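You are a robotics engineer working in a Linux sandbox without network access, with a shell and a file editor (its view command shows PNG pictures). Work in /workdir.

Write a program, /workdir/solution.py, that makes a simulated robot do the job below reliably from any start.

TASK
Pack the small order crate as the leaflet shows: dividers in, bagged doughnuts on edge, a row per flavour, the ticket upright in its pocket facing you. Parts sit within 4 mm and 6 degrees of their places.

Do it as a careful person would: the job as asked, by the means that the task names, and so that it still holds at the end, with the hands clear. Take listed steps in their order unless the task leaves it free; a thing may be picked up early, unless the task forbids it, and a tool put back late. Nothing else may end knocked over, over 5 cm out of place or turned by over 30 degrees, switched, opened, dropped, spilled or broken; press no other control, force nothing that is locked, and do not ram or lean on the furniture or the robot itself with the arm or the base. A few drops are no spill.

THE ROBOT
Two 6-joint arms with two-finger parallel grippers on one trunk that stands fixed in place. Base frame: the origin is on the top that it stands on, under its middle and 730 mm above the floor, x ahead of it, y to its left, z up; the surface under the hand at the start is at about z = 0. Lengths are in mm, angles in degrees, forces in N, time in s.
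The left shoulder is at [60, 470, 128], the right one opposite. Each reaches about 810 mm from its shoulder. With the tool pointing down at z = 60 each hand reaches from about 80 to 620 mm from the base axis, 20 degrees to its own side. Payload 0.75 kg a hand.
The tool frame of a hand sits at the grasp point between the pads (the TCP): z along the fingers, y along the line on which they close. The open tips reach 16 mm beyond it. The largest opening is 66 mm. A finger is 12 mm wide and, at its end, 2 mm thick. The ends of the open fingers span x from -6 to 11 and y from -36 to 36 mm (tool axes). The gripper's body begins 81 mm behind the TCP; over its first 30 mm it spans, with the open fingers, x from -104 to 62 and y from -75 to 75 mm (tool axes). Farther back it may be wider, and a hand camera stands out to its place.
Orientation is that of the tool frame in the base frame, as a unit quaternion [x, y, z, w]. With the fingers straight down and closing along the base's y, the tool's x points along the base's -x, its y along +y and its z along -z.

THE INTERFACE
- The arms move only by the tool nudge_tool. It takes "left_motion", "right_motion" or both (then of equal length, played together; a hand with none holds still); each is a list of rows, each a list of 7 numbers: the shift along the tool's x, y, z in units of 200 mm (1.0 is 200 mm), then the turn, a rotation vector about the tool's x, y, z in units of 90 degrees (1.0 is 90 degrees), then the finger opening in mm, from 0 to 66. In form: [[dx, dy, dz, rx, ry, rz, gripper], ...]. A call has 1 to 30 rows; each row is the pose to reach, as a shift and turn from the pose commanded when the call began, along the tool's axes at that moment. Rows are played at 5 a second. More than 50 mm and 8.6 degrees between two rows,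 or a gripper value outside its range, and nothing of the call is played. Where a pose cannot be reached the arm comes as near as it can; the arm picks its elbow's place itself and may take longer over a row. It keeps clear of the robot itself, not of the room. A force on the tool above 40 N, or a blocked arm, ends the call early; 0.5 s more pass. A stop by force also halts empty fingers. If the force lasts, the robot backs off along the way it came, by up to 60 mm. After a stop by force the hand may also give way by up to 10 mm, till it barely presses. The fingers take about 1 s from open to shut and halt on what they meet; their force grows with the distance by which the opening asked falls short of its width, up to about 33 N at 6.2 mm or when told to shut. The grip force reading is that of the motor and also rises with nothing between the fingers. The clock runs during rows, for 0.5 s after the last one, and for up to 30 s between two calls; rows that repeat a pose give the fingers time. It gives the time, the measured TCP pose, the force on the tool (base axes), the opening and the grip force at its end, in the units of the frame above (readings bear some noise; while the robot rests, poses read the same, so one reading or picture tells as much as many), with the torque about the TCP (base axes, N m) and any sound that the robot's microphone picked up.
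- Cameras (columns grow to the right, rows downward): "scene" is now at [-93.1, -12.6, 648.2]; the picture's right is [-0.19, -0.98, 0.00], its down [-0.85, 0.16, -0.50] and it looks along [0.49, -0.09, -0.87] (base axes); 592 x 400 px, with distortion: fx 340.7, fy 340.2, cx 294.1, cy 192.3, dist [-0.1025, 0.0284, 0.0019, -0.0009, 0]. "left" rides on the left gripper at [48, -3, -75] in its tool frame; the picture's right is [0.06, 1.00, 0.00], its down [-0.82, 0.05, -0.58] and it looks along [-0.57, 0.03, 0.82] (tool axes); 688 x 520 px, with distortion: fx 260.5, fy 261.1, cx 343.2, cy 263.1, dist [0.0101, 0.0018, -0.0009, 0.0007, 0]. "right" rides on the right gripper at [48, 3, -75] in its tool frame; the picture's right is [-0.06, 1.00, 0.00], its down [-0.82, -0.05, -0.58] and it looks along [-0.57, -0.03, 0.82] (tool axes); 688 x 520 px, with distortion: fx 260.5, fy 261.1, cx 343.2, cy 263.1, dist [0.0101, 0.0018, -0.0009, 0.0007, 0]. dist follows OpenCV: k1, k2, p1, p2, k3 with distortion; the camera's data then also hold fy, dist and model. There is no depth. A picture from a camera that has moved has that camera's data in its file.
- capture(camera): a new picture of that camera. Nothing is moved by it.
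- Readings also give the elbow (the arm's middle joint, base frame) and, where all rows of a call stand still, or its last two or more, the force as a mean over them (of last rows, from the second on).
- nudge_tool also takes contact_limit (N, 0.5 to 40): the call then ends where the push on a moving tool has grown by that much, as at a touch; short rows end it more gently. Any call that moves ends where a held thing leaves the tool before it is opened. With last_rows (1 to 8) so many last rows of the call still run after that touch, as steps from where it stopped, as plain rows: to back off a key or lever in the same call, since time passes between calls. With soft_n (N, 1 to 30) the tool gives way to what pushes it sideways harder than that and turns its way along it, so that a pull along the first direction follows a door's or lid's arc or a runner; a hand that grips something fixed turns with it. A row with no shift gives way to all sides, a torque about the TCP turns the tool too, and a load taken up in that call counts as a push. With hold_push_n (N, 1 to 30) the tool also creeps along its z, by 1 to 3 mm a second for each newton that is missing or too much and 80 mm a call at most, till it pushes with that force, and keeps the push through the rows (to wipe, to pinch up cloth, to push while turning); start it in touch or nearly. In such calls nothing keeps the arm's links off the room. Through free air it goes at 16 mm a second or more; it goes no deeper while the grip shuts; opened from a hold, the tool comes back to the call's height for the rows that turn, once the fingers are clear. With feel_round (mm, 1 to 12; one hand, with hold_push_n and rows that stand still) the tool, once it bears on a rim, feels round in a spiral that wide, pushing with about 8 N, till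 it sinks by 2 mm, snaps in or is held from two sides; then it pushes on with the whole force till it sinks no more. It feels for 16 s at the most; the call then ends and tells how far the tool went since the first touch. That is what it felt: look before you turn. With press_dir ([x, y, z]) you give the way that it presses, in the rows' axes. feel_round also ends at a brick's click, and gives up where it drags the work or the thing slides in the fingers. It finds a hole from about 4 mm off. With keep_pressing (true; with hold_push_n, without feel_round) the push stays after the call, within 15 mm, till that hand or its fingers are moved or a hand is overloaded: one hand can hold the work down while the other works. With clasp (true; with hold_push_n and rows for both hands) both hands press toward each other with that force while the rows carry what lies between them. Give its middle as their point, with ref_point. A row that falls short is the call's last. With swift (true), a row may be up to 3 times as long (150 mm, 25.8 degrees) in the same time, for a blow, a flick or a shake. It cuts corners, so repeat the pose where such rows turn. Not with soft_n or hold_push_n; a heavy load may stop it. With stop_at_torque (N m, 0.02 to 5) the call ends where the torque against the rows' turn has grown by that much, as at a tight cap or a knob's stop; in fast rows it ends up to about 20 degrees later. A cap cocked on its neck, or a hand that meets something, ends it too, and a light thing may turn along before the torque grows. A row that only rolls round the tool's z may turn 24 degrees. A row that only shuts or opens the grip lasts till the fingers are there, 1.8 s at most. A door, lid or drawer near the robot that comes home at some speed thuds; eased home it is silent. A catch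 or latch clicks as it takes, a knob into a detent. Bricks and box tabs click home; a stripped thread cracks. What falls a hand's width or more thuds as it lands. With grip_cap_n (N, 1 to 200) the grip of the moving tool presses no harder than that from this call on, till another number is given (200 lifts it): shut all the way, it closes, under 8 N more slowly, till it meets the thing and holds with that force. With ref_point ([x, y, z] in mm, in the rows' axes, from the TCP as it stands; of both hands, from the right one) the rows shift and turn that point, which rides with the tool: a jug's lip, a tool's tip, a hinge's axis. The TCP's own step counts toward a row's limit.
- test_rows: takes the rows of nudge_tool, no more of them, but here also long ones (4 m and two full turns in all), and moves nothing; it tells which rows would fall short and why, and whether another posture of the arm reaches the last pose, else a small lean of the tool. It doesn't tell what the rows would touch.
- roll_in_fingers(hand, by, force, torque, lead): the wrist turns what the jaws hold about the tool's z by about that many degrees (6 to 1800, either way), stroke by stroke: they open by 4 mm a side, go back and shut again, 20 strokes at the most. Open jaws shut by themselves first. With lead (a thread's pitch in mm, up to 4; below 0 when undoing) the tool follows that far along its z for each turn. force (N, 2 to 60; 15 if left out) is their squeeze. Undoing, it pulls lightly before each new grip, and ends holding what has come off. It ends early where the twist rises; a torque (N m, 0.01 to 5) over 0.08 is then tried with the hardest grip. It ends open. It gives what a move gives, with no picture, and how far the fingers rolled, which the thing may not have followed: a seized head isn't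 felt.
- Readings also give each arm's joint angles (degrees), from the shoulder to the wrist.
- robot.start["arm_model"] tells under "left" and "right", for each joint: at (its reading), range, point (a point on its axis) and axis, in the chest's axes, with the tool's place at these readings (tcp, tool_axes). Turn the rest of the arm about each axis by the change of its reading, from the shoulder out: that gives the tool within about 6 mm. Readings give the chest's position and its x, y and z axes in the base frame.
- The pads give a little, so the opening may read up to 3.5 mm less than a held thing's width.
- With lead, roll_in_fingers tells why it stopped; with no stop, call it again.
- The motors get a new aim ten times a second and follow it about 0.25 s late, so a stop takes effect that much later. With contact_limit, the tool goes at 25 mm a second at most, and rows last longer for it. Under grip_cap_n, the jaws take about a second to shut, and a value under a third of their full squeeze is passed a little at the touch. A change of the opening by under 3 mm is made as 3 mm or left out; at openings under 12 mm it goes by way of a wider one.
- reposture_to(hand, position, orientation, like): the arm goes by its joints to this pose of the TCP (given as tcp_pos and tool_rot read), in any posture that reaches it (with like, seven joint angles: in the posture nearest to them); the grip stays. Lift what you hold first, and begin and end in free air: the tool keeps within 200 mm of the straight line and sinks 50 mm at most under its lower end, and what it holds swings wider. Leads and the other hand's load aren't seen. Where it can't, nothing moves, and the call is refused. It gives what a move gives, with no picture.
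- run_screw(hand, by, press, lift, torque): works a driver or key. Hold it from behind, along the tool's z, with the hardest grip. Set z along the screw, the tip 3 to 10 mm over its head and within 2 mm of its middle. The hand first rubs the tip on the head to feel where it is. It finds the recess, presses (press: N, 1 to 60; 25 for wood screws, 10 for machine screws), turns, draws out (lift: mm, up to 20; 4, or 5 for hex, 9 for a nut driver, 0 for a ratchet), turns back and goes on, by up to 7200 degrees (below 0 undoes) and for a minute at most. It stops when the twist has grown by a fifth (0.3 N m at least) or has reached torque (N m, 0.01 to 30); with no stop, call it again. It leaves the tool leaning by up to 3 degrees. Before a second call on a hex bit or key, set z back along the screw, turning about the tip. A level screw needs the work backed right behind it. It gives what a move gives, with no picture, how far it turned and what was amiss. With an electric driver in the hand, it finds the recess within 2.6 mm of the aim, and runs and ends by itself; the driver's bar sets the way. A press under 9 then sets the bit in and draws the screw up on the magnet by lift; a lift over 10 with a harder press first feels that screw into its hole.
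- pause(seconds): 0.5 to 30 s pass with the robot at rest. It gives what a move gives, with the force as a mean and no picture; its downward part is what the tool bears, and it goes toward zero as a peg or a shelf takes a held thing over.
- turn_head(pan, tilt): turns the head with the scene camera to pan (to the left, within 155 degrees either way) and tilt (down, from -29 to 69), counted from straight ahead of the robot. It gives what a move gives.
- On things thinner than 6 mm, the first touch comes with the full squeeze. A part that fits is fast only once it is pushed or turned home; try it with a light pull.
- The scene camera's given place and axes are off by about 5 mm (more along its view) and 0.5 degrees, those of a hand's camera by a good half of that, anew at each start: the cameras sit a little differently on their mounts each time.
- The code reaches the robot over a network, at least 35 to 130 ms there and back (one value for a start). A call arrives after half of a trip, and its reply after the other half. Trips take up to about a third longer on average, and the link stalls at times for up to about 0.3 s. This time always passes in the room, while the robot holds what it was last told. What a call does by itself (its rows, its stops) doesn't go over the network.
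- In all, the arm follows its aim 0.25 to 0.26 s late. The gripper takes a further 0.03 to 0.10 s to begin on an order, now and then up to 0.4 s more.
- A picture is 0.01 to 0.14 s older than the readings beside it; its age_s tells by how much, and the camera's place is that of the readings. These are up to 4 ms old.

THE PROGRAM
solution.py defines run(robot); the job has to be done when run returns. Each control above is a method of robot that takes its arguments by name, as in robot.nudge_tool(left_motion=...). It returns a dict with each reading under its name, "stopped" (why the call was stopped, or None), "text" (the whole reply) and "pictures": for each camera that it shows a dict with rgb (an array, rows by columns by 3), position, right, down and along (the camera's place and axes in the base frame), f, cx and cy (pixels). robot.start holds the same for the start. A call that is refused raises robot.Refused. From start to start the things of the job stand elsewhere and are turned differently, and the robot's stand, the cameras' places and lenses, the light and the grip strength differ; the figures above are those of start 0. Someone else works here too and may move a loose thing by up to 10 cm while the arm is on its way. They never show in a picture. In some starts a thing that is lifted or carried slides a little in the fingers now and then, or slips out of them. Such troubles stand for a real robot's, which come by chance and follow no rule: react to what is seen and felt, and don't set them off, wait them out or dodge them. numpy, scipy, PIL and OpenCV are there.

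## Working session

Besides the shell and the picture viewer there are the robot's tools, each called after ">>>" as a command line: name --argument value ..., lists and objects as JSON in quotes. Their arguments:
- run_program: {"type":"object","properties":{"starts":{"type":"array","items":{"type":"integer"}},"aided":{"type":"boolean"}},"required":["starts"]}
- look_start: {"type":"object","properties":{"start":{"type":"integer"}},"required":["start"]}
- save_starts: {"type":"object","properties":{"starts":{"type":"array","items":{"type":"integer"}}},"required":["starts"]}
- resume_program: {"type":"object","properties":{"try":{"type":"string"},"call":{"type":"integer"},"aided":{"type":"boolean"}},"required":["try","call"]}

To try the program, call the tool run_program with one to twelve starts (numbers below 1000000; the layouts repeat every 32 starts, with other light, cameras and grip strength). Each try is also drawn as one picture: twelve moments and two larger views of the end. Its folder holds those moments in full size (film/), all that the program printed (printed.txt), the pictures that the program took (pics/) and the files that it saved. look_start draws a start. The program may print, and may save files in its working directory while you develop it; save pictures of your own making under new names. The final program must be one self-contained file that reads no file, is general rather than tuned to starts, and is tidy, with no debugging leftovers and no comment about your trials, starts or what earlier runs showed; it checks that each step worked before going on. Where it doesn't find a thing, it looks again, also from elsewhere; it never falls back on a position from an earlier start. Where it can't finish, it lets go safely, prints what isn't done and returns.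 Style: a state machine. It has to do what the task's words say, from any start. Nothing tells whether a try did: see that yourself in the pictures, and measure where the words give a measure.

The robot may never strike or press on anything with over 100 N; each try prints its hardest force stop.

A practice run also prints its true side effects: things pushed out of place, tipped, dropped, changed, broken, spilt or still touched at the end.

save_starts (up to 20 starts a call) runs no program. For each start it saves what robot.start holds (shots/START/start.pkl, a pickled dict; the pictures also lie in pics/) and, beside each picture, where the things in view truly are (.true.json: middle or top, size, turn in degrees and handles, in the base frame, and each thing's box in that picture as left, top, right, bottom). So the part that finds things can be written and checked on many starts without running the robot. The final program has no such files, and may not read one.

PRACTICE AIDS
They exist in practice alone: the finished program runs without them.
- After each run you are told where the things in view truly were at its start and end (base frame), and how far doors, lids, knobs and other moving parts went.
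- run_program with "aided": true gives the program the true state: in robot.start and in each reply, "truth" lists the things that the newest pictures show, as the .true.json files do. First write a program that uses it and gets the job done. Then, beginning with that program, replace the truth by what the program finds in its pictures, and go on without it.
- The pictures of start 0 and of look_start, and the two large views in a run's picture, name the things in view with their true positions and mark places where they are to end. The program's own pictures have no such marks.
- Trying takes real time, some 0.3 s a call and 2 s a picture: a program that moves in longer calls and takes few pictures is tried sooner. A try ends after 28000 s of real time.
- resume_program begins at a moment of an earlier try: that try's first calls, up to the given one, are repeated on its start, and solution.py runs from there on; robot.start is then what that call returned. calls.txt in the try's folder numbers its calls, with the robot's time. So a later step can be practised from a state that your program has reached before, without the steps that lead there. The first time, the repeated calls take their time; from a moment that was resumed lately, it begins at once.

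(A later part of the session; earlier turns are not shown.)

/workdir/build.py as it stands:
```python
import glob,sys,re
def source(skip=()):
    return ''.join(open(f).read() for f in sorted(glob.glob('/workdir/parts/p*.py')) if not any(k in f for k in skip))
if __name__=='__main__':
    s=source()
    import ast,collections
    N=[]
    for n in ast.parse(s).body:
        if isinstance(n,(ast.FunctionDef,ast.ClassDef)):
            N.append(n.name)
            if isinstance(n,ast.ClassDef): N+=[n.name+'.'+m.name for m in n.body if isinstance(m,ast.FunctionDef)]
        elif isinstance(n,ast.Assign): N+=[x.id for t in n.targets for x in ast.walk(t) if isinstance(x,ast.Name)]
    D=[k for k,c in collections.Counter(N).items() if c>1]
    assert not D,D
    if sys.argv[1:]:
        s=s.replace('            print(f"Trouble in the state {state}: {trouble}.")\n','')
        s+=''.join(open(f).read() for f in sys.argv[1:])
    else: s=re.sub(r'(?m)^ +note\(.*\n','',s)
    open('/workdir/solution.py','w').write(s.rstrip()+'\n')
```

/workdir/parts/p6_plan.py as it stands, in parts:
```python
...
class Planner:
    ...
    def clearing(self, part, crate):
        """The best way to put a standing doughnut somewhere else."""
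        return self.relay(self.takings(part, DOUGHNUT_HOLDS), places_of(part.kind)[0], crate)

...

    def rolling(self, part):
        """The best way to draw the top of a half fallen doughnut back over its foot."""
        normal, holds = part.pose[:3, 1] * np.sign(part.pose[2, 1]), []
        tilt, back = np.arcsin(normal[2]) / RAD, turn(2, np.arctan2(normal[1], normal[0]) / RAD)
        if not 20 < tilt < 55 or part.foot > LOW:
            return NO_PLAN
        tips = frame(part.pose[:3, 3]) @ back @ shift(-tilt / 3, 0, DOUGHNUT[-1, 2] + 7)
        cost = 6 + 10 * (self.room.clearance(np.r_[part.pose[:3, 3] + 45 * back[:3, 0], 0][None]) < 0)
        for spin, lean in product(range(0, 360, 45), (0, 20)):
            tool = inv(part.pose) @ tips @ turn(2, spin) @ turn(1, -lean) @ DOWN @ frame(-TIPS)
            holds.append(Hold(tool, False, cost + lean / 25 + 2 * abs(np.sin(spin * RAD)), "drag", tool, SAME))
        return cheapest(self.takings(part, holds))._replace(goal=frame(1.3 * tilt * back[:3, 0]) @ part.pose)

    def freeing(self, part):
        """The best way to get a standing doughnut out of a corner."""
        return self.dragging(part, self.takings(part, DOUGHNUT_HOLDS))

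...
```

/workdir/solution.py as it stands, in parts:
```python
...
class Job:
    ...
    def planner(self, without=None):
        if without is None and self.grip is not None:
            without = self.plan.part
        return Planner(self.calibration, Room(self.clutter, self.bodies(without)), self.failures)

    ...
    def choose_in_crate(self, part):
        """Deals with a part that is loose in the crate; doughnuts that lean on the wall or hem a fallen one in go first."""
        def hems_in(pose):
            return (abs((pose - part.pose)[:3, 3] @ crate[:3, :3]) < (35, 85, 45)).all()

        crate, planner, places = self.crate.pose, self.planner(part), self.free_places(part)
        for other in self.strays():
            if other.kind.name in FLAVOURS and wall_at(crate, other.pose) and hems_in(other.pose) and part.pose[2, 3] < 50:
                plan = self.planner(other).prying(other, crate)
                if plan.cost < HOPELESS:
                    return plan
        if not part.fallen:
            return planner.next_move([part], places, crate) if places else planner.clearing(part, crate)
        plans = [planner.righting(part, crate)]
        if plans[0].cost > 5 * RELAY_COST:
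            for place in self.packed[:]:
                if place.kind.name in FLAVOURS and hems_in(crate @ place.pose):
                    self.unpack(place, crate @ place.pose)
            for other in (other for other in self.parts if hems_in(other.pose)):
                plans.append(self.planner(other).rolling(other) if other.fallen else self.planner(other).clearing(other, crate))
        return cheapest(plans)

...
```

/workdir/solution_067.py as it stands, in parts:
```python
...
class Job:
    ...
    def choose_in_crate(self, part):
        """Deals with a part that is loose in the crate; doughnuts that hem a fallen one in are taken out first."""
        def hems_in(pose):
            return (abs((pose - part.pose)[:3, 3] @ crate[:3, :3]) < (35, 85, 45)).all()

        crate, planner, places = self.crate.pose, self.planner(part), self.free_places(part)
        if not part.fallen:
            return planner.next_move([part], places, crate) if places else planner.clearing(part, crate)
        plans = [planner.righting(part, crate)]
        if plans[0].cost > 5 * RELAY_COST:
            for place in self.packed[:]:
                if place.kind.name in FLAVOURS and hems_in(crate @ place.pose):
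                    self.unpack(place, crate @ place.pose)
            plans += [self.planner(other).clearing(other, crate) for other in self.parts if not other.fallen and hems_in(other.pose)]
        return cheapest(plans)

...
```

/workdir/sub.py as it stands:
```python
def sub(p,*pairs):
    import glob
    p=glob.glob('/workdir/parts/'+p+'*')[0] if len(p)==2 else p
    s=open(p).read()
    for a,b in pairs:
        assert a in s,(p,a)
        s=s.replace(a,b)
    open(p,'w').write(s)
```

```bash
cd /workdir && export OMP_NUM_THREADS=1 OPENBLAS_NUM_THREADS=1 && PYTHONPATH=. python - <<'EOF'
from sub import sub
s=open('parts/p6_plan.py').read()
a=s.index('    def rolling(self, part):'); b=s.index('    def freeing(self, part):')
open('parts/p6_plan.py','w').write(s[:a]+s[b:])
sub('p8',('''            for other in (other for other in self.parts if hems_in(other.pose)):
                plans.append(self.planner(other).rolling(other) if other.fallen else self.planner(other).clearing(other, crate))
''','''            plans += [self.planner(other).clearing(other, crate) for other in self.parts if not other.fallen and hems_in(other.pose)]
'''))
EOF
python build.py && cp -r parts parts_v12 && cp solution.py solution_079.py && grep -c -E "note\(|truth|pickle|open\(" solution.py; python -m pyflakes solution.py 2>/dev/null; python -c "import solution"; diff solution_067.py solution.py
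```

```text
0
1068a1069,1094
> def wall_at(crate, pose):
>     """The end of its lane, -1 or 1, on whose wall a doughnut leans a little; else 0."""
>     local = inv(crate) @ pose
>     x, y, z = local[:3, 3]
>     if abs(x) > CRATE[0] or abs(y) > CRATE[1] or z > 50 or abs(local[1, 1]) < np.cos(25 * RAD):
>         return 0
>     upper_half = y + 20 * unit(Z - local[2, 1] * local[:3, 1])[1]
>     return np.sign(y) * (abs(upper_half) > 62)
> 
> 
> def stood_up(crate, pose):
>     """A doughnut that leans on an end wall, tipped back about its foot, with room for a finger at the wall."""
>     local = inv(crate) @ pose
>     normal, level = local[:3, 1], unit(local[:3, 1] * (1, 1, 0))
>     tipping = Rotation.from_rotvec(np.arcsin(normal[2]) * np.cross(Z, level)).as_matrix()
>     x, y, z = local[:3, 3] + DOUGHNUT[-1, 2] * normal[2] * level
>     return crate @ frame((x, np.clip(y, -57, 57), z), tipping @ local[:3, :3])
> 
> 
> def along_wall(tool, opening, end, height):
>     """A tool in the crate's axes, with its tips at this height and the slanting back of a finger on the rim at that end."""
>     _, y, z = apply(tool, TIPS)
>     finger = 2 + 0.42 * max(CRATE[2] - height, 0)
>     return shift(0, end * (CRATE[1] - WALL - finger - opening / 2) - y, height - z) @ tool
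> 
> 
1304c1330
<             carried = norm(spots - first.part.pose[:3, 3], axis=1) / (1000 if first.hold.state == "grasp" else 200)
---
>             carried = norm(spots - first.part.pose[:3, 3], axis=1) / (200 if first.hold.state == "scoop" else 1000)
1357a1384,1393
>     def prying(self, part, crate):
>         """The best way to take a doughnut off the end wall on which it leans, and out of the crate."""
>         stood, takings = stood_up(crate, part.pose), []
>         for side, hold in product(SIDES, FALLEN_HOLDS):
>             tool = stood @ hold.tool
>             if hold.state == "grasp" and abs(tool[2, 1]) < 0.01 and tilt_of(-tool[:3, 2]) < 25:
>                 pry = hold._replace(tool=inv(part.pose) @ tool, state="pry")
>                 takings.append(Plan(hold.cost + self.on_table(side, part.kind, stood, hold.tool), side, part, pry, None, None))
>         return self.relay(takings, places_of(part.kind)[0], crate)
> 
1412c1448
<         """The postures through which to go from one to another."""
---
>         """The postures through which to go from one to another; detours run high, as thin things may not have shown."""
1416c1452
<             return [[], [lifted], [tucked[0]], [tucked[1]], [lifted, tucked[0]], [np.r_[0, joints[1:]]], [HOME]]
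---
>             return [[], [lifted], [tucked[0]], [tucked[1]], [lifted, tucked[0]], [lifted, np.r_[0, lifted[1:]]], [HOME]]
2101c2137
<         """Deals with a part that is loose in the crate; doughnuts that hem a fallen one in are taken out first."""
---
>         """Deals with a part that is loose in the crate; doughnuts that lean on the wall or hem a fallen one in go first."""
2105a2142,2146
>         for other in self.strays():
>             if other.kind.name in FLAVOURS and wall_at(crate, other.pose) and hems_in(other.pose) and part.pose[2, 3] < 50:
>                 plan = self.planner(other).prying(other, crate)
>                 if plan.cost < HOPELESS:
>                     return plan
2173a2215,2236
>         return "lift"
> 
>     def pry(self):
>         """Wedges a finger between a doughnut and the wall on which it leans, which tips the doughnut upright."""
>         part, hold, arm = self.plan.part, self.plan.hold, self.arm
>         tool, arm.opening = part.pose @ hold.tool, part.kind.width + 3
>         arm.glide(shift(z=50) @ tool, 12)
>         crate = self.follow_crate(self.look(arm.side))
>         end = np.sign((inv(crate) @ part.pose)[1, 3])
>         for inset in (1.2, 2.7, -0.3):
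>             high, entered, low = (crate @ shift(y=-end * inset) @ along_wall(inv(crate) @ tool, arm.opening, end, height) for height in (86, 65, 52))
>             arm.settle(high)
>             if arm.lower(entered, 2) and arm.lower(low, 5):
>                 part.pose, self.plan = tool @ inv(hold.held), self.plan._replace(hold=hold._replace(tool=hold.held))
>                 return "lift"
>             arm.rest()
>             arm.glide(high, free=False)
>         raise Trouble(f"the finger does not get behind the {part.kind.name}")
> 
>     def lift(self):
>         """Shuts the fingers on the part, learns how it sits in them, and takes it up."""
>         part, hold, arm = self.plan.part, self.plan.hold, self.arm
```

```bash
cd /workdir && sed -n 1447,1470p solution.py; cat m069.py | head -30 | cut -c1-200
```

```text
    def route(self, side, start, end, load=NO_LOAD):
        """The postures through which to go from one to another; detours run high, as thin things may not have shown."""
        def detours(joints):
            lifted = self.calibration.joints(side, shift(z=60) @ self.calibration.tool(side, joints))
            tucked = [np.array([joints[0], *middle, joints[5]]) for middle in ((-10, 90, 0, 100), (12, 68, 0, 100))]
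            return [[], [lifted], [tucked[0]], [tucked[1]], [lifted, tucked[0]], [lifted, np.r_[0, lifted[1:]]], [HOME]]

        def cost(postures):
            return (0.02 + self.strains(side, [start, *postures], load)[:-1]).sum()

        best = (cost([end]), [end])
        for first, last in product(detours(start), detours(end)):
            if best[0] > 1 + 0.004 * abs(end - start).max():
                best = min(best, (cost(first + last[::-1] + [end]), first + last[::-1] + [end]), key=lambda pair: pair[0])
        return best[1]


# ---------------------------------------------------------------------------- moving an arm

class Trouble(Exception):
    """A step did not go as it should."""


class Stopped(Trouble):
from m065 import score, np
E={
398:[(251,-2,-90),(302,82,-89),(246,83,-90),(190,80,-90),(247,-1,90),(304,-2,91),(190,-1,-90),(190,-84,-90),(248,-84,90),(305,-85,-90),(247,-43,-90),(247,40,-90),(346,-1,-90)],
402:[(284,-187,-90),(280,-103,-90),(224,-103,89),(339,-104,90),(338,-188,-91),(223,-186,89),(280,-186,-91),(337,-270,89),(223,-270,89),(280,-270,90),(281,-229,-90),(281,-146,-90),(379,-187,-90)],
404:[(193,-76,-90),(130,7,90),(190,6,89),(247,7,-90),(132,-75,-89),(189,-76,90),(246,-77,90),(188,-159,-90),(247,-160,-90),(133,-160,90),(189,-118,-90),(190,-34,-90),(288,-76,-90)],
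405:[(256,-18,-91),(253,64,-91),(311,65,-91),(195,66,90),(195,-18,88),(310,-19,89),(252,-16,-90),(250,-100,89),(194,-100,-91),(309,-100,90),(252,23,89),(252,-59,89),(351,-19,-91)],
407:[(258,-249,-91),(198,-166,89),(258,-169,-92),(312,-165,89),(255,-247,-91),(198,-248,89),(313,-248,88),(197,-331,88),(254,-331,88),(312,-331,89),(255,-290,-91),(256,-208,-91),(353,-252,-90)],
408:[(218,-15,-90),(158,68,90),(214,68,-90),(270,70,90),(158,-14,90),(271,-15,-90),(215,-14,90),(158,-96,-90),(271,-97,90),(213,-99,90),(215,27,90),(214,-56,90),(313,-15,-90)],
411:[(222,-63,-90),(218,20,90),(274,20,89),(161,19,-90),(218,-65,91),(161,-64,-90),(276,-62,90),(277,-146,-88),(162,-146,-90),(219,-145,90),(218,-105,-90),(219,-22,-90),(317,-64,-90)],
416:[(365,-57,-90),(420,28,-90),(360,29,90),(304,26,-90),(362,-56,90),(305,-56,-91),(419,-57,-90),(303,-141,-90),(361,-139,90),(419,-139,90),(361,-15,-90),(362,-98,90),(459,-56,-90)],
419:[(270,-147,-89),(264,-66,-90),(211,-66,-90),(323,-63,91),(322,-144,91),(211,-146,-88),(268,-148,-89),(324,-230,90),(268,-230,-89),(211,-231,90),(267,-106,91),(268,-188,91),(365,-145,-90)],
420:[(308,-141,-89),(360,-57,-89),(247,-60,92),(303,-59,91),(362,-141,91),(304,-141,-89),(247,-142,-90),(304,-224,-89),(249,-225,90),(361,-223,91),(304,-183,-89),(304,-100,-89),(402,-140,-90)],
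452:[(302,-150,-90),(299,-68,-90),(242,-69,-90),(356,-67,90),(298,-150,90),(243,-149,-91),(356,-151,-90),(298,-233,-90),(242,-233,90),(357,-234,-90),(299,-192,-90),(298,-108,-90),(396,-150,-90)],
}
for s,e in E.items():
    d,t=score(e); print(s,'worst mm %.1f'%max(d),'worst deg',max(t),np.round(d,1))
```

>>> run_program --starts '[421,422,423,424,425,426,427,428,429,430,431,432]'

```text
start 421: the program ran to its end; ended at 848 s after 407 calls; force stops 0; side effects: none; picture: runs/079_start421/film.png
truly, at the start (base frame, mm): small order crate middle [337.0, -84.0, 37.0], turned 84.0 degrees; sealed strawberry doughnut middle [390.0, 172.0, 40.0], turned 83.0 degrees; sealed strawberry doughnut middle [83.0, 161.0, 36.0], turned 62.0 degrees; sealed strawberry doughnut middle [85.0, -305.0, 36.0], turned -73.0 degrees; sealed chocolate doughnut middle [271.0, 219.0, 40.0], turned -90.0 degrees; sealed chocolate doughnut middle [480.0, 190.0, 36.0], turned 16.0 degrees; sealed chocolate doughnut middle [349.0, -362.0, 40.0], turned -91.0 degrees; sealed pineapple doughnut middle [293.0, 419.0, 36.0], turned 22.0 degrees; sealed pineapple doughnut middle [350.0, -278.0, 40.0], turned -91.0 degrees; sealed pineapple doughnut middle [121.0, -168.0, 36.0], turned -29.0 degrees; crate divider middle [322.0, -484.0, 46.0], turned -106.0 degrees; crate divider middle [311.0, -523.0, 46.0], turned -106.0 degrees; order ticket middle [398.0, 344.0, 39.0], turned -92.0 degrees; sealed blueberry doughnut middle [328.0, 135.0, 40.0], turned -90.0 degrees; ribbed steel tray middle [328.0, 177.0, 8.0], turned -90.0 degrees; sealed blueberry doughnut middle [463.0, -363.0, 40.0], turned -91.0 degrees
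truly, at the end (base frame, mm): small order crate middle [297.0, -65.0, 37.0], turned -90.0 degrees; sealed strawberry doughnut middle [351.0, 18.0, 40.0], turned -90.0 degrees; sealed strawberry doughnut middle [236.0, 19.0, 40.0], turned -90.0 degrees; sealed strawberry doughnut middle [293.0, 19.0, 40.0], turned 89.0 degrees; sealed chocolate doughnut middle [236.0, -62.0, 40.0], turned 90.0 degrees; sealed chocolate doughnut middle [293.0, -64.0, 40.0], turned -90.0 degrees; sealed chocolate doughnut middle [350.0, -64.0, 40.0], turned 89.0 degrees; sealed pineapple doughnut middle [235.0, -149.0, 40.0], turned -90.0 degrees; sealed pineapple doughnut middle [350.0, -148.0, 40.0], turned 89.0 degrees; sealed pineapple doughnut middle [293.0, -147.0, 40.0], turned 89.0 degrees; crate divider middle [292.0, -106.0, 42.0], turned -90.0 degrees; crate divider middle [294.0, -23.0, 42.0], turned -90.0 degrees; order ticket middle [392.0, -65.0, 79.0], turned -90.0 degrees; piston middle [448.0, 500.0, 62.0], turned -90.0 degrees; sealed blueberry doughnut middle [463.0, -363.0, 40.0], turned -91.0 degrees; pump barrel middle [448.0, 580.0, 38.0], turned -90.0 degrees
The crate is packed.

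start 422: the program ran to its end; ended at 4143 s after 1610 calls; force stops 0; side effects: jf knob was pushed out of place; picture: runs/079_start422/film.png
truly, at the start (base frame, mm): small order crate middle [349.0, -67.0, 37.0], turned -92.0 degrees; sealed strawberry doughnut middle [163.0, -80.0, 36.0], turned -99.0 degrees; sealed strawberry doughnut middle [493.0, 291.0, 36.0], turned -174.0 degrees; sealed strawberry doughnut middle [355.0, -275.0, 40.0], turned -92.0 degrees; sealed chocolate doughnut middle [164.0, 285.0, 36.0], turned -159.0 degrees; sealed chocolate doughnut middle [85.0, 94.0, 36.0], turned 105.0 degrees; sealed chocolate doughnut middle [187.0, -193.0, 36.0], turned 5.0 degrees; sealed pineapple doughnut middle [459.0, 186.0, 36.0], turned -175.0 degrees; sealed pineapple doughnut middle [82.0, -274.0, 36.0], turned -146.0 degrees; sealed pineapple doughnut middle [220.0, -559.0, 36.0], turned -18.0 degrees; crate divider middle [322.0, -447.0, 46.0], turned -88.0 degrees; crate divider middle [324.0, -487.0, 46.0], turned -88.0 degrees; order ticket middle [395.0, 352.0, 39.0], turned -115.0 degrees; piston middle [448.0, 500.0, 62.0], turned -90.0 degrees; return spring middle [378.0, 500.0, 15.0], turned -90.0 degrees; plunger knob middle [316.0, 500.0, 15.0], turned -90.0 degrees
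truly, at the end (base frame, mm): small order crate middle [350.0, -67.0, 37.0], turned -92.0 degrees; sealed strawberry doughnut middle [404.0, 13.0, 40.0], turned -92.0 degrees; sealed strawberry doughnut middle [350.0, 16.0, 40.0], turned -92.0 degrees; sealed strawberry doughnut middle [292.0, 18.0, 40.0], turned 88.0 degrees; sealed chocolate doughnut middle [329.0, -64.0, 51.0], turned 89.0 degrees; sealed chocolate doughnut middle [284.0, -68.0, 40.0], turned -2.0 degrees; sealed chocolate doughnut middle [394.0, -67.0, 32.0], turned -92.0 degrees; sealed pineapple doughnut middle [459.0, 186.0, 36.0], turned -175.0 degrees; sealed pineapple doughnut middle [82.0, -274.0, 36.0], turned -146.0 degrees; sealed pineapple doughnut middle [220.0, -559.0, 36.0], turned -18.0 degrees; crate divider middle [345.0, -109.0, 42.0], turned -92.0 degrees; crate divider middle [347.0, -25.0, 42.0], turned -92.0 degrees; order ticket middle [408.0, 348.0, 39.0], turned -126.0 degrees; piston middle [448.0, 500.0, 62.0], turned -90.0 degrees; sealed blueberry doughnut middle [409.0, -361.0, 40.0], turned -92.0 degrees; pump barrel middle [448.0, 580.0, 38.0], turned -90.0 degrees
Trouble in the state align: the right arm was stopped (stopped: stopped in row 26 (right hand): the held thing left the tool; the commanded pose is now the measured one).
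Trouble in the state pry: the finger does not get behind the chocolate.
Trouble in the state approach: the chocolate is not where it was.
Trouble in the state lift: the left arm was stopped (stopped: stopped in row 6 (left hand): the held thing left the tool; the commanded pose is now the measured one).
Trouble in the state set_down: the left arm was stopped (stopped: stopped in row 9 (left hand): the held thing left the tool; the commanded pose is now the measured one).
Trouble in the state survey: the left arm was stopped (stopped: stopped in row 8 (left hand): the held thing left the tool; the commanded pose is now the measured one).
Trouble in the state lift: the left arm was stopped (stopped: stopped in row 7 (left hand): the held thing left the tool; the commanded pose is now the measured one).
Trouble in the state approach: the chocolate is not where it was.
Trouble in the state approach: the chocolate is not where it was.
Trouble in the state approach: the chocolate is not where it was.
Trouble in the state insert: the chocolate has left the fingers.
Trouble in the state approach: the chocolate is not where it was.
Trouble in the state approach: the chocolate is not where it was.
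Trouble in the state choose: no arm can make the next move.
Trouble in the state choose: no arm can make the next move.
Trouble in the state choose: no arm can make the next move.
Trouble in the state choose: no arm can make the next move.
Trouble in the state choose: no arm can make the next move.
Not done: the near chocolate doughnut, the middle chocolate doughnut, the far chocolate doughnut, the near pineapple doughnut, the middle pineapple doughnut, the far pineapple doughnut, the ticket.

start 423: the program ran to its end; ended at 870 s after 429 calls; force stops 0; side effects: none; picture: runs/079_start423/film.png
truly, at the start (base frame, mm): small order crate middle [348.0, -79.0, 37.0], turned -87.0 degrees; sealed strawberry doughnut middle [151.0, 63.0, 36.0], turned -122.0 degrees; sealed strawberry doughnut middle [128.0, 243.0, 36.0], turned -99.0 degrees; sealed strawberry doughnut middle [288.0, -576.0, 36.0], turned -27.0 degrees; sealed chocolate doughnut middle [271.0, 219.0, 40.0], turned -90.0 degrees; sealed chocolate doughnut middle [386.0, 337.0, 36.0], turned 157.0 degrees; sealed chocolate doughnut middle [175.0, -90.0, 36.0], turned 143.0 degrees; sealed pineapple doughnut middle [518.0, 202.0, 36.0], turned 77.0 degrees; sealed pineapple doughnut middle [177.0, -193.0, 36.0], turned 33.0 degrees; sealed pineapple doughnut middle [240.0, -372.0, 36.0], turned -98.0 degrees; crate divider middle [307.0, -457.0, 46.0], turned -86.0 degrees; crate divider middle [309.0, -497.0, 46.0], turned -86.0 degrees; order ticket middle [280.0, 348.0, 39.0], turned -94.0 degrees; piston middle [448.0, 500.0, 62.0], turned -90.0 degrees; return spring middle [378.0, 500.0, 15.0], turned -90.0 degrees; plunger knob middle [316.0, 500.0, 15.0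], turned -90.0 degrees
truly, at the end (base frame, mm): small order crate middle [348.0, -75.0, 37.0], turned -86.0 degrees; sealed strawberry doughnut middle [282.0, 6.0, 40.0], turned 94.0 degrees; sealed strawberry doughnut middle [339.0, 9.0, 40.0], turned 94.0 degrees; sealed strawberry doughnut middle [396.0, 12.0, 40.0], turned 94.0 degrees; sealed chocolate doughnut middle [287.0, -78.0, 40.0], turned 94.0 degrees; sealed chocolate doughnut middle [345.0, -75.0, 40.0], turned -86.0 degrees; sealed chocolate doughnut middle [401.0, -70.0, 40.0], turned -86.0 degrees; sealed pineapple doughnut middle [350.0, -156.0, 40.0], turned -85.0 degrees; sealed pineapple doughnut middle [407.0, -153.0, 40.0], turned -86.0 degrees; sealed pineapple doughnut middle [294.0, -162.0, 40.0], turned 93.0 degrees; crate divider middle [348.0, -116.0, 42.0], turned -86.0 degrees; crate divider middle [342.0, -33.0, 42.0], turned -86.0 degrees; order ticket middle [442.0, -67.0, 79.0], turned -87.0 degrees; piston middle [448.0, 500.0, 62.0], turned -90.0 degrees; sealed blueberry doughnut middle [416.0, -361.0, 40.0], turned -89.0 degrees; pump barrel middle [448.0, 580.0, 38.0], turned -90.0 degrees
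Trouble in the state approach: the chocolate is not where it was.
The crate is packed.

start 424: the program ran to its end; ended at 1408 s after 627 calls; force stops 0; side effects: none; picture: runs/079_start424/film.png
truly, at the start (base frame, mm): small order crate middle [300.0, -71.0, 37.0], turned -85.0 degrees; sealed strawberry doughnut middle [453.0, -75.0, 36.0], turned 91.0 degrees; sealed strawberry doughnut middle [474.0, 364.0, 36.0], turned 104.0 degrees; sealed strawberry doughnut middle [78.0, -221.0, 36.0], turned 141.0 degrees; sealed chocolate doughnut middle [131.0, 74.0, 36.0], turned -54.0 degrees; sealed chocolate doughnut middle [275.0, 418.0, 36.0], turned 45.0 degrees; sealed chocolate doughnut middle [189.0, -374.0, 36.0], turned 149.0 degrees; sealed pineapple doughnut middle [486.0, 201.0, 36.0], turned -61.0 degrees; sealed pineapple doughnut middle [271.0, -275.0, 40.0], turned -90.0 degrees; sealed pineapple doughnut middle [328.0, -359.0, 40.0], turned -90.0 degrees; crate divider middle [372.0, -461.0, 46.0], turned -76.0 degrees; crate divider middle [382.0, -500.0, 46.0], turned -76.0 degrees; order ticket middle [262.0, 319.0, 39.0], turned -88.0 degrees; piston middle [448.0, 500.0, 62.0], turned -90.0 degrees; return spring middle [378.0, 500.0, 15.0], turned -90.0 degrees; plunger knob middle [316.0, 500.0, 15.0], turned -90.0 degrees
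truly, at the end (base frame, mm): small order crate middle [301.0, -72.0, 37.0], turned -85.0 degrees; sealed strawberry doughnut middle [289.0, 12.0, 40.0], turned 95.0 degrees; sealed strawberry doughnut middle [346.0, 15.0, 40.0], turned -85.0 degrees; sealed strawberry doughnut middle [234.0, 4.0, 40.0], turned -86.0 degrees; sealed chocolate doughnut middle [296.0, -74.0, 40.0], turned 95.0 degrees; sealed chocolate doughnut middle [241.0, -78.0, 40.0], turned -85.0 degrees; sealed chocolate doughnut middle [354.0, -68.0, 40.0], turned -85.0 degrees; sealed pineapple doughnut middle [361.0, -151.0, 40.0], turned 96.0 degrees; sealed pineapple doughnut middle [247.0, -159.0, 40.0], turned 95.0 degrees; sealed pineapple doughnut middle [305.0, -154.0, 40.0], turned 95.0 degrees; crate divider middle [302.0, -113.0, 42.0], turned -85.0 degrees; crate divider middle [293.0, -31.0, 42.0], turned -85.0 degrees; order ticket middle [395.0, -63.0, 79.0], turned -85.0 degrees; piston middle [448.0, 500.0, 62.0], turned -90.0 degrees; sealed blueberry doughnut middle [385.0, -359.0, 40.0], turned -90.0 degrees; pump barrel middle [448.0, 580.0, 38.0], turned -90.0 degrees
Trouble in the state grasp: the strawberry is not where it was.
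Trouble in the state lift: the right arm was stopped (stopped: stopped in row 5 (right hand): the held thing left the tool; the commanded pose is now the measured one).
Trouble in the state scoop: the right arm was stopped (stopped: stopped in row 5 (right hand): the held thing left the tool; the commanded pose is now the measured one).
Trouble in the state set_down: the chocolate has left the fingers.
Trouble in the state insert: the pineapple has left the fingers.
The crate is packed.

start 425: the program ran to its end; ended at 1453 s after 673 calls; force stops 0; side effects: none; picture: runs/079_start425/film.png
truly, at the start (base frame, mm): small order crate middle [237.0, -128.0, 37.0], turned 162.0 degrees; sealed strawberry doughnut middle [383.0, 338.0, 36.0], turned -26.0 degrees; sealed strawberry doughnut middle [514.0, 158.0, 36.0], turned 62.0 degrees; sealed strawberry doughnut middle [450.0, -199.0, 36.0], turned 123.0 degrees; sealed chocolate doughnut middle [147.0, 74.0, 36.0], turned 126.0 degrees; sealed chocolate doughnut middle [455.0, -85.0, 36.0], turned -50.0 degrees; sealed chocolate doughnut middle [157.0, -355.0, 36.0], turned 140.0 degrees; sealed pineapple doughnut middle [183.0, 342.0, 36.0], turned -147.0 degrees; sealed pineapple doughnut middle [463.0, -294.0, 36.0], turned 39.0 degrees; sealed pineapple doughnut middle [373.0, -631.0, 36.0], turned -132.0 degrees; crate divider middle [367.0, -505.0, 46.0], turned -78.0 degrees; crate divider middle [375.0, -544.0, 46.0], turned -78.0 degrees; order ticket middle [292.0, 281.0, 39.0], turned -87.0 degrees; pump barrel middle [448.0, 530.0, 38.0], turned -90.0 degrees; piston middle [448.0, 450.0, 62.0], turned -90.0 degrees; barrel cap middle [363.0, 530.0, 8.0], turned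 -90.0 degrees
truly, at the end (base frame, mm): small order crate middle [201.0, -122.0, 37.0], turned -90.0 degrees; sealed strawberry doughnut middle [199.0, -41.0, 40.0], turned -89.0 degrees; sealed strawberry doughnut middle [139.0, -38.0, 40.0], turned 90.0 degrees; sealed strawberry doughnut middle [255.0, -40.0, 40.0], turned 90.0 degrees; sealed chocolate doughnut middle [198.0, -123.0, 40.0], turned 89.0 degrees; sealed chocolate doughnut middle [140.0, -123.0, 40.0], turned -90.0 degrees; sealed chocolate doughnut middle [254.0, -121.0, 40.0], turned 89.0 degrees; sealed pineapple doughnut middle [254.0, -205.0, 40.0], turned 90.0 degrees; sealed pineapple doughnut middle [140.0, -205.0, 40.0], turned 90.0 degrees; sealed pineapple doughnut middle [197.0, -203.0, 40.0], turned 88.0 degrees; crate divider middle [197.0, -163.0, 42.0], turned -90.0 degrees; crate divider middle [198.0, -81.0, 42.0], turned -90.0 degrees; order ticket middle [295.0, -123.0, 79.0], turned -90.0 degrees; piston middle [448.0, 450.0, 62.0], turned -90.0 degrees; sealed blueberry doughnut middle [385.0, -409.0, 40.0], turned -90.0 degrees; return spring middle [378.0, 450.0, 15.0], turned -90.0 degrees
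Trouble in the state set_down: the right arm was stopped (stopped: stopped in row 7 (right hand): the held thing left the tool; the commanded pose is now the measured one).
Trouble in the state grasp: the strawberry is not where it was.
Trouble in the state lift: the right arm was stopped (stopped: stopped in row 9 (right hand): the held thing left the tool; the commanded pose is now the measured one).
Trouble in the state grasp: the fingers landed on the chocolate.
Trouble in the state grasp: the fingers landed on the chocolate.
Trouble in the state insert: the right arm was stopped (stopped: stopped in row 5 (right hand): the held thing left the tool; the commanded pose is now the measured one).
The crate is packed.

start 426: the program ran to its end; ended at 1006 s after 491 calls; force stops 0; side effects: none; picture: runs/079_start426/film.png
truly, at the start (base frame, mm): small order crate middle [303.0, -48.0, 37.0], turned -178.0 degrees; sealed strawberry doughnut middle [115.0, -44.0, 36.0], turned 81.0 degrees; sealed strawberry doughnut middle [450.0, 238.0, 36.0], turned 4.0 degrees; sealed strawberry doughnut middle [419.0, -232.0, 36.0], turned -108.0 degrees; sealed chocolate doughnut middle [171.0, 347.0, 36.0], turned 121.0 degrees; sealed chocolate doughnut middle [70.0, 218.0, 36.0], turned -75.0 degrees; sealed chocolate doughnut middle [12.0, -291.0, 36.0], turned 57.0 degrees; sealed pineapple doughnut middle [408.0, 391.0, 36.0], turned 178.0 degrees; sealed pineapple doughnut middle [221.0, -225.0, 40.0], turned -90.0 degrees; sealed pineapple doughnut middle [383.0, -529.0, 36.0], turned 162.0 degrees; crate divider middle [275.0, -393.0, 46.0], turned -90.0 degrees; crate divider middle [275.0, -433.0, 46.0], turned -90.0 degrees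; order ticket middle [248.0, 382.0, 39.0], turned -90.0 degrees; sealed blueberry doughnut middle [278.0, 185.0, 40.0], turned -90.0 degrees; ribbed steel tray middle [278.0, 227.0, 8.0], turned -90.0 degrees; sealed blueberry doughnut middle [335.0, -309.0, 40.0], turned -90.0 degrees
truly, at the end (base frame, mm): small order crate middle [299.0, -25.0, 37.0], turned -90.0 degrees; sealed strawberry doughnut middle [353.0, 58.0, 40.0], turned -90.0 degrees; sealed strawberry doughnut middle [296.0, 59.0, 40.0], turned -89.0 degrees; sealed strawberry doughnut middle [237.0, 58.0, 40.0], turned 91.0 degrees; sealed chocolate doughnut middle [239.0, -25.0, 40.0], turned 90.0 degrees; sealed chocolate doughnut middle [296.0, -23.0, 40.0], turned -89.0 degrees; sealed chocolate doughnut middle [352.0, -25.0, 40.0], turned -90.0 degrees; sealed pineapple doughnut middle [239.0, -109.0, 40.0], turned 90.0 degrees; sealed pineapple doughnut middle [353.0, -108.0, 40.0], turned 89.0 degrees; sealed pineapple doughnut middle [296.0, -106.0, 40.0], turned -90.0 degrees; crate divider middle [297.0, -66.0, 42.0], turned 90.0 degrees; crate divider middle [296.0, 17.0, 42.0], turned -90.0 degrees; order ticket middle [394.0, -24.0, 79.0], turned -90.0 degrees; piston middle [398.0, 550.0, 62.0], turned -90.0 degrees; return spring middle [328.0, 550.0, 15.0], turned -90.0 degrees; pump barrel middle [398.0, 630.0, 38.0], turned -90.0 degrees
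Trouble in the state grasp: the strawberry is not where it was.
Trouble in the state lift: the right arm was stopped (stopped: stopped in row 8 (right hand): the held thing left the tool; the commanded pose is now the measured one).
The crate is packed.

start 427: the program ran to its end; ended at 1120 s after 507 calls; force stops 0; side effects: none; picture: runs/079_start427/film.png
truly, at the start (base frame, mm): small order crate middle [335.0, -58.0, 37.0], turned -89.0 degrees; sealed strawberry doughnut middle [116.0, 13.0, 36.0], turned -58.0 degrees; sealed strawberry doughnut middle [478.0, 146.0, 36.0], turned 107.0 degrees; sealed strawberry doughnut middle [171.0, -245.0, 36.0], turned 8.0 degrees; sealed chocolate doughnut middle [201.0, 331.0, 36.0], turned -88.0 degrees; sealed chocolate doughnut middle [138.0, 146.0, 36.0], turned 56.0 degrees; sealed chocolate doughnut middle [336.0, -350.0, 40.0], turned -87.0 degrees; sealed pineapple doughnut middle [558.0, 263.0, 36.0], turned 168.0 degrees; sealed pineapple doughnut middle [331.0, -266.0, 40.0], turned -87.0 degrees; sealed pineapple doughnut middle [132.0, -87.0, 36.0], turned 174.0 degrees; crate divider middle [330.0, -467.0, 46.0], turned -61.0 degrees; crate divider middle [350.0, -502.0, 46.0], turned -61.0 degrees; order ticket middle [342.0, 320.0, 39.0], turned -89.0 degrees; sealed blueberry doughnut middle [328.0, 135.0, 40.0], turned -90.0 degrees; ribbed steel tray middle [328.0, 177.0, 8.0], turned -90.0 degrees; sealed blueberry doughnut middle [450.0, -343.0, 40.0], turned -87.0 degrees
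truly, at the end (base frame, mm): small order crate middle [335.0, -53.0, 37.0], turned -89.0 degrees; sealed strawberry doughnut middle [387.0, 30.0, 40.0], turned 91.0 degrees; sealed strawberry doughnut middle [330.0, 29.0, 40.0], turned -88.0 degrees; sealed strawberry doughnut middle [274.0, 28.0, 40.0], turned 91.0 degrees; sealed chocolate doughnut middle [332.0, -54.0, 40.0], turned -88.0 degrees; sealed chocolate doughnut middle [276.0, -53.0, 40.0], turned -88.0 degrees; sealed chocolate doughnut middle [390.0, -51.0, 40.0], turned 91.0 degrees; sealed pineapple doughnut middle [277.0, -138.0, 40.0], turned -88.0 degrees; sealed pineapple doughnut middle [392.0, -133.0, 40.0], turned 91.0 degrees; sealed pineapple doughnut middle [334.0, -136.0, 40.0], turned 91.0 degrees; crate divider middle [334.0, -94.0, 42.0], turned -89.0 degrees; crate divider middle [331.0, -12.0, 42.0], turned -89.0 degrees; order ticket middle [430.0, -51.0, 79.0], turned -89.0 degrees; piston middle [448.0, 500.0, 62.0], turned -90.0 degrees; sealed blueberry doughnut middle [450.0, -343.0, 40.0], turned -87.0 degrees; pump barrel middle [448.0, 580.0, 38.0], turned -90.0 degrees
Trouble in the state lift: the right arm was stopped (stopped: stopped in row 9 (right hand): the held thing left the tool; the commanded pose is now the measured one).
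Trouble in the state lift: the left arm was stopped (stopped: stopped in row 9 (left hand): the held thing left the tool; the commanded pose is now the measured one).
Trouble in the state align: the left arm was stopped (stopped: stopped in row 9 (left hand): the held thing left the tool; the commanded pose is now the measured one).
The crate is packed.

start 428: the program ran to its end; ended at 846 s after 421 calls; force stops 0; side effects: none; picture: runs/079_start428/film.png
truly, at the start (base frame, mm): small order crate middle [301.0, -22.0, 37.0], turned -86.0 degrees; sealed strawberry doughnut middle [488.0, 402.0, 36.0], turned -144.0 degrees; sealed strawberry doughnut middle [40.0, 241.0, 36.0], turned -72.0 degrees; sealed strawberry doughnut middle [397.0, -208.0, 36.0], turned 99.0 degrees; sealed chocolate doughnut middle [-8.0, 95.0, 36.0], turned 8.0 degrees; sealed chocolate doughnut middle [335.0, 185.0, 40.0], turned -90.0 degrees; sealed chocolate doughnut middle [221.0, -309.0, 40.0], turned -90.0 degrees; sealed pineapple doughnut middle [451.0, 276.0, 36.0], turned -125.0 degrees; sealed pineapple doughnut middle [110.0, -30.0, 36.0], turned 118.0 degrees; sealed pineapple doughnut middle [112.0, -218.0, 36.0], turned -71.0 degrees; crate divider middle [322.0, -435.0, 46.0], turned -58.0 degrees; crate divider middle [343.0, -469.0, 46.0], turned -58.0 degrees; order ticket middle [247.0, 392.0, 39.0], turned -107.0 degrees; sealed blueberry doughnut middle [335.0, -309.0, 40.0], turned -90.0 degrees; ribbed steel tray middle [278.0, -267.0, 8.0], turned -90.0 degrees; sealed blueberry doughnut middle [278.0, 185.0, 40.0], turned -90.0 degrees
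truly, at the end (base frame, mm): small order crate middle [299.0, -23.0, 37.0], turned -86.0 degrees; sealed strawberry doughnut middle [347.0, 64.0, 40.0], turned 93.0 degrees; sealed strawberry doughnut middle [290.0, 60.0, 40.0], turned 94.0 degrees; sealed strawberry doughnut middle [231.0, 57.0, 40.0], turned 94.0 degrees; sealed chocolate doughnut middle [352.0, -18.0, 40.0], turned 94.0 degrees; sealed chocolate doughnut middle [238.0, -25.0, 40.0], turned 93.0 degrees; sealed chocolate doughnut middle [295.0, -24.0, 40.0], turned 94.0 degrees; sealed pineapple doughnut middle [244.0, -109.0, 40.0], turned 94.0 degrees; sealed pineapple doughnut middle [358.0, -100.0, 40.0], turned -86.0 degrees; sealed pineapple doughnut middle [301.0, -107.0, 40.0], turned 94.0 degrees; crate divider middle [293.0, 19.0, 42.0], turned -86.0 degrees; crate divider middle [299.0, -64.0, 42.0], turned -86.0 degrees; order ticket middle [394.0, -16.0, 79.0], turned -86.0 degrees; piston middle [398.0, 550.0, 62.0], turned -90.0 degrees; divider holder middle [332.0, -452.0, 13.0], turned -58.0 degrees; return spring middle [328.0, 550.0, 15.0], turned -90.0 degrees
The crate is packed.

start 429: the program ran to its end; ended at 937 s after 446 calls; force stops 0; side effects: none; picture: runs/079_start429/film.png
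truly, at the start (base frame, mm): small order crate middle [367.0, -66.0, 37.0], turned -89.0 degrees; sealed strawberry doughnut middle [170.0, 59.0, 36.0], turned -117.0 degrees; sealed strawberry doughnut middle [140.0, 147.0, 36.0], turned -164.0 degrees; sealed strawberry doughnut middle [455.0, -565.0, 36.0], turned 89.0 degrees; sealed chocolate doughnut middle [135.0, -72.0, 36.0], turned 105.0 degrees; sealed chocolate doughnut middle [467.0, 111.0, 36.0], turned -20.0 degrees; sealed chocolate doughnut middle [87.0, -223.0, 36.0], turned 28.0 degrees; sealed pineapple doughnut middle [306.0, 345.0, 36.0], turned 138.0 degrees; sealed pineapple doughnut middle [324.0, -345.0, 40.0], turned -81.0 degrees; sealed pineapple doughnut middle [466.0, -391.0, 36.0], turned 75.0 degrees; crate divider middle [270.0, -458.0, 46.0], turned -85.0 degrees; crate divider middle [274.0, -498.0, 46.0], turned -85.0 degrees; order ticket middle [408.0, 375.0, 39.0], turned -81.0 degrees; sealed blueberry doughnut middle [385.0, -359.0, 40.0], turned -90.0 degrees; sealed blueberry doughnut middle [328.0, 135.0, 40.0], turned -90.0 degrees; ribbed steel tray middle [328.0, -317.0, 8.0], turned -90.0 degrees
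truly, at the end (base frame, mm): small order crate middle [371.0, -76.0, 37.0], turned -90.0 degrees; sealed strawberry doughnut middle [424.0, 7.0, 40.0], turned -90.0 degrees; sealed strawberry doughnut middle [368.0, 6.0, 40.0], turned -90.0 degrees; sealed strawberry doughnut middle [310.0, 7.0, 40.0], turned -90.0 degrees; sealed chocolate doughnut middle [367.0, -77.0, 40.0], turned -90.0 degrees; sealed chocolate doughnut middle [311.0, -77.0, 40.0], turned -90.0 degrees; sealed chocolate doughnut middle [423.0, -78.0, 40.0], turned -90.0 degrees; sealed pineapple doughnut middle [365.0, -159.0, 40.0], turned -90.0 degrees; sealed pineapple doughnut middle [308.0, -161.0, 40.0], turned 90.0 degrees; sealed pineapple doughnut middle [423.0, -159.0, 40.0], turned -91.0 degrees; crate divider middle [367.0, -118.0, 42.0], turned -90.0 degrees; crate divider middle [367.0, -35.0, 42.0], turned -90.0 degrees; order ticket middle [465.0, -77.0, 79.0], turned -89.0 degrees; piston middle [448.0, 500.0, 62.0], turned -90.0 degrees; sealed blueberry doughnut middle [385.0, -359.0, 40.0], turned -90.0 degrees; pump barrel middle [448.0, 580.0, 38.0], turned -90.0 degrees
Trouble in the state lift: the left arm was stopped (stopped: stopped in row 7 (left hand): the held thing left the tool; the commanded pose is now the measured one).
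The crate is packed.

start 430: the program ran to its end; ended at 856 s after 427 calls; force stops 0; side effects: none; picture: runs/079_start430/film.png
truly, at the start (base frame, mm): small order crate middle [301.0, -6.0, 37.0], turned 11.0 degrees; sealed strawberry doughnut middle [80.0, 176.0, 36.0], turned 45.0 degrees; sealed strawberry doughnut middle [389.0, 273.0, 40.0], turned 91.0 degrees; sealed strawberry doughnut middle [368.0, -216.0, 40.0], turned -108.0 degrees; sealed chocolate doughnut middle [500.0, 365.0, 36.0], turned -165.0 degrees; sealed chocolate doughnut middle [467.0, 173.0, 36.0], turned -20.0 degrees; sealed chocolate doughnut middle [153.0, -350.0, 36.0], turned 95.0 degrees; sealed pineapple doughnut middle [516.0, 263.0, 36.0], turned 47.0 degrees; sealed pineapple doughnut middle [90.0, -194.0, 36.0], turned 166.0 degrees; sealed pineapple doughnut middle [219.0, -514.0, 36.0], turned -76.0 degrees; crate divider middle [328.0, -402.0, 46.0], turned -90.0 degrees; crate divider middle [328.0, -442.0, 46.0], turned -90.0 degrees; order ticket middle [283.0, 384.0, 39.0], turned -89.0 degrees; piston middle [448.0, 550.0, 62.0], turned -90.0 degrees; return spring middle [378.0, 550.0, 15.0], turned -90.0 degrees; divider holder middle [328.0, -422.0, 13.0], turned -90.0 degrees
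truly, at the end (base frame, mm): small order crate middle [252.0, -3.0, 37.0], turned -90.0 degrees; sealed strawberry doughnut middle [306.0, 78.0, 40.0], turned -91.0 degrees; sealed strawberry doughnut middle [248.0, 78.0, 40.0], turned -90.0 degrees; sealed strawberry doughnut middle [192.0, 81.0, 40.0], turned -90.0 degrees; sealed chocolate doughnut middle [306.0, -5.0, 40.0], turned 89.0 degrees; sealed chocolate doughnut middle [191.0, -4.0, 40.0], turned -90.0 degrees; sealed chocolate doughnut middle [248.0, -5.0, 40.0], turned -90.0 degrees; sealed pineapple doughnut middle [190.0, -87.0, 40.0], turned -91.0 degrees; sealed pineapple doughnut middle [248.0, -87.0, 40.0], turned 90.0 degrees; sealed pineapple doughnut middle [305.0, -88.0, 40.0], turned 90.0 degrees; crate divider middle [249.0, -45.0, 42.0], turned 90.0 degrees; crate divider middle [250.0, 38.0, 42.0], turned -90.0 degrees; order ticket middle [347.0, -5.0, 79.0], turned -91.0 degrees; piston middle [448.0, 550.0, 62.0], turned -90.0 degrees; return spring middle [378.0, 550.0, 15.0], turned -90.0 degrees; sealed blueberry doughnut middle [397.0, -313.0, 40.0], turned -108.0 degrees
The crate is packed.

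start 431: the program ran to its end; ended at 1072 s after 493 calls; force stops 0; side effects: none; picture: runs/079_start431/film.png
truly, at the start (base frame, mm): small order crate middle [332.0, -70.0, 37.0], turned -90.0 degrees; sealed strawberry doughnut middle [152.0, -96.0, 36.0], turned 151.0 degrees; sealed strawberry doughnut middle [420.0, 307.0, 36.0], turned 47.0 degrees; sealed strawberry doughnut middle [235.0, -266.0, 40.0], turned -95.0 degrees; sealed chocolate doughnut middle [157.0, 141.0, 36.0], turned 49.0 degrees; sealed chocolate doughnut middle [151.0, 347.0, 36.0], turned -92.0 degrees; sealed chocolate doughnut middle [400.0, -308.0, 36.0], turned -176.0 degrees; sealed pineapple doughnut middle [174.0, 248.0, 36.0], turned 94.0 degrees; sealed pineapple doughnut middle [168.0, -327.0, 40.0], turned 89.0 degrees; sealed pineapple doughnut middle [475.0, -97.0, 36.0], turned 90.0 degrees; crate divider middle [348.0, -447.0, 46.0], turned -99.0 degrees; crate divider middle [342.0, -487.0, 46.0], turned -99.0 degrees; order ticket middle [314.0, 365.0, 39.0], turned -80.0 degrees; sealed blueberry doughnut middle [328.0, 135.0, 40.0], turned -90.0 degrees; divider holder middle [345.0, -467.0, 13.0], turned -99.0 degrees; ribbed steel tray middle [328.0, 177.0, 8.0], turned -90.0 degrees
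truly, at the end (base frame, mm): small order crate middle [331.0, -70.0, 37.0], turned -90.0 degrees; sealed strawberry doughnut middle [272.0, 15.0, 40.0], turned 89.0 degrees; sealed strawberry doughnut middle [386.0, 12.0, 40.0], turned -90.0 degrees; sealed strawberry doughnut middle [328.0, 13.0, 40.0], turned -90.0 degrees; sealed chocolate doughnut middle [269.0, -71.0, 40.0], turned 90.0 degrees; sealed chocolate doughnut middle [325.0, -70.0, 40.0], turned 90.0 degrees; sealed chocolate doughnut middle [385.0, -71.0, 40.0], turned 90.0 degrees; sealed pineapple doughnut middle [271.0, -155.0, 40.0], turned 90.0 degrees; sealed pineapple doughnut middle [328.0, -153.0, 40.0], turned -90.0 degrees; sealed pineapple doughnut middle [386.0, -152.0, 40.0], turned 90.0 degrees; crate divider middle [328.0, -112.0, 42.0], turned -90.0 degrees; crate divider middle [329.0, -28.0, 42.0], turned -90.0 degrees; order ticket middle [426.0, -71.0, 79.0], turned -90.0 degrees; piston middle [448.0, 500.0, 62.0], turned -90.0 degrees; pump barrel middle [448.0, 580.0, 38.0], turned -90.0 degrees; divider holder middle [345.0, -467.0, 13.0], turned -99.0 degrees
Trouble in the state lift: the right arm was stopped (stopped: stopped in row 7 (right hand): the held thing left the tool; the commanded pose is now the measured one).
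Trouble in the state lift: the right arm was stopped (stopped: stopped in row 7 (right hand): the held thing left the tool; the commanded pose is now the measured one).
Trouble in the state approach: the pineapple is not where it was.
The crate is packed.

start 432: the program ran to its end; ended at 1240 s after 540 calls; force stops 0; side effects: none; picture: runs/079_start432/film.png
truly, at the start (base frame, mm): small order crate middle [336.0, -32.0, 37.0], turned -88.0 degrees; sealed strawberry doughnut middle [492.0, 238.0, 36.0], turned -97.0 degrees; sealed strawberry doughnut middle [143.0, 17.0, 36.0], turned 69.0 degrees; sealed strawberry doughnut middle [141.0, -164.0, 36.0], turned 161.0 degrees; sealed chocolate doughnut middle [475.0, 340.0, 36.0], turned -56.0 degrees; sealed chocolate doughnut middle [385.0, 185.0, 40.0], turned -90.0 degrees; sealed chocolate doughnut middle [222.0, -465.0, 36.0], turned 105.0 degrees; sealed pineapple doughnut middle [175.0, 244.0, 36.0], turned 126.0 degrees; sealed pineapple doughnut middle [177.0, -86.0, 36.0], turned 3.0 degrees; sealed pineapple doughnut middle [157.0, -254.0, 36.0], turned 7.0 degrees; crate divider middle [425.0, -417.0, 46.0], turned -88.0 degrees; crate divider middle [427.0, -457.0, 46.0], turned -88.0 degrees; order ticket middle [309.0, 406.0, 39.0], turned -102.0 degrees; sealed blueberry doughnut middle [385.0, -309.0, 40.0], turned -90.0 degrees; sealed blueberry doughnut middle [328.0, 185.0, 40.0], turned -90.0 degrees; ribbed steel tray middle [328.0, -267.0, 8.0], turned -90.0 degrees
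truly, at the end (base frame, mm): small order crate middle [337.0, -29.0, 37.0], turned -89.0 degrees; sealed strawberry doughnut middle [391.0, 54.0, 40.0], turned 91.0 degrees; sealed strawberry doughnut middle [275.0, 55.0, 40.0], turned 91.0 degrees; sealed strawberry doughnut middle [332.0, 56.0, 40.0], turned -86.0 degrees; sealed chocolate doughnut middle [335.0, -30.0, 40.0], turned 91.0 degrees; sealed chocolate doughnut middle [278.0, -32.0, 40.0], turned 91.0 degrees; sealed chocolate doughnut middle [392.0, -27.0, 40.0], turned 92.0 degrees; sealed pineapple doughnut middle [279.0, -111.0, 40.0], turned 91.0 degrees; sealed pineapple doughnut middle [393.0, -110.0, 40.0], turned -89.0 degrees; sealed pineapple doughnut middle [335.0, -111.0, 40.0], turned -88.0 degrees; crate divider middle [333.0, 12.0, 42.0], turned -89.0 degrees; crate divider middle [335.0, -70.0, 42.0], turned -89.0 degrees; order ticket middle [432.0, -27.0, 79.0], turned -89.0 degrees; piston middle [448.0, 550.0, 62.0], turned -90.0 degrees; divider holder middle [426.0, -438.0, 13.0], turned -88.0 degrees; return spring middle [378.0, 550.0, 15.0], turned -90.0 degrees
Trouble in the state align: the left arm was stopped (stopped: stopped in row 30 (left hand): the held thing left the tool; the commanded pose is now the measured one).
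Trouble in the state insert: the right arm was stopped (stopped: stopped in row 4 (right hand): the held thing left the tool; the commanded pose is now the measured one).
Trouble in the state lift: the left arm was stopped (stopped: stopped in row 7 (left hand): the held thing left the tool; the commanded pose is now the measured one).
Trouble in the state lift: the right arm was stopped (stopped: stopped in row 7 (right hand): the held thing left the tool; the commanded pose is now the measured one).
The crate is packed.
```

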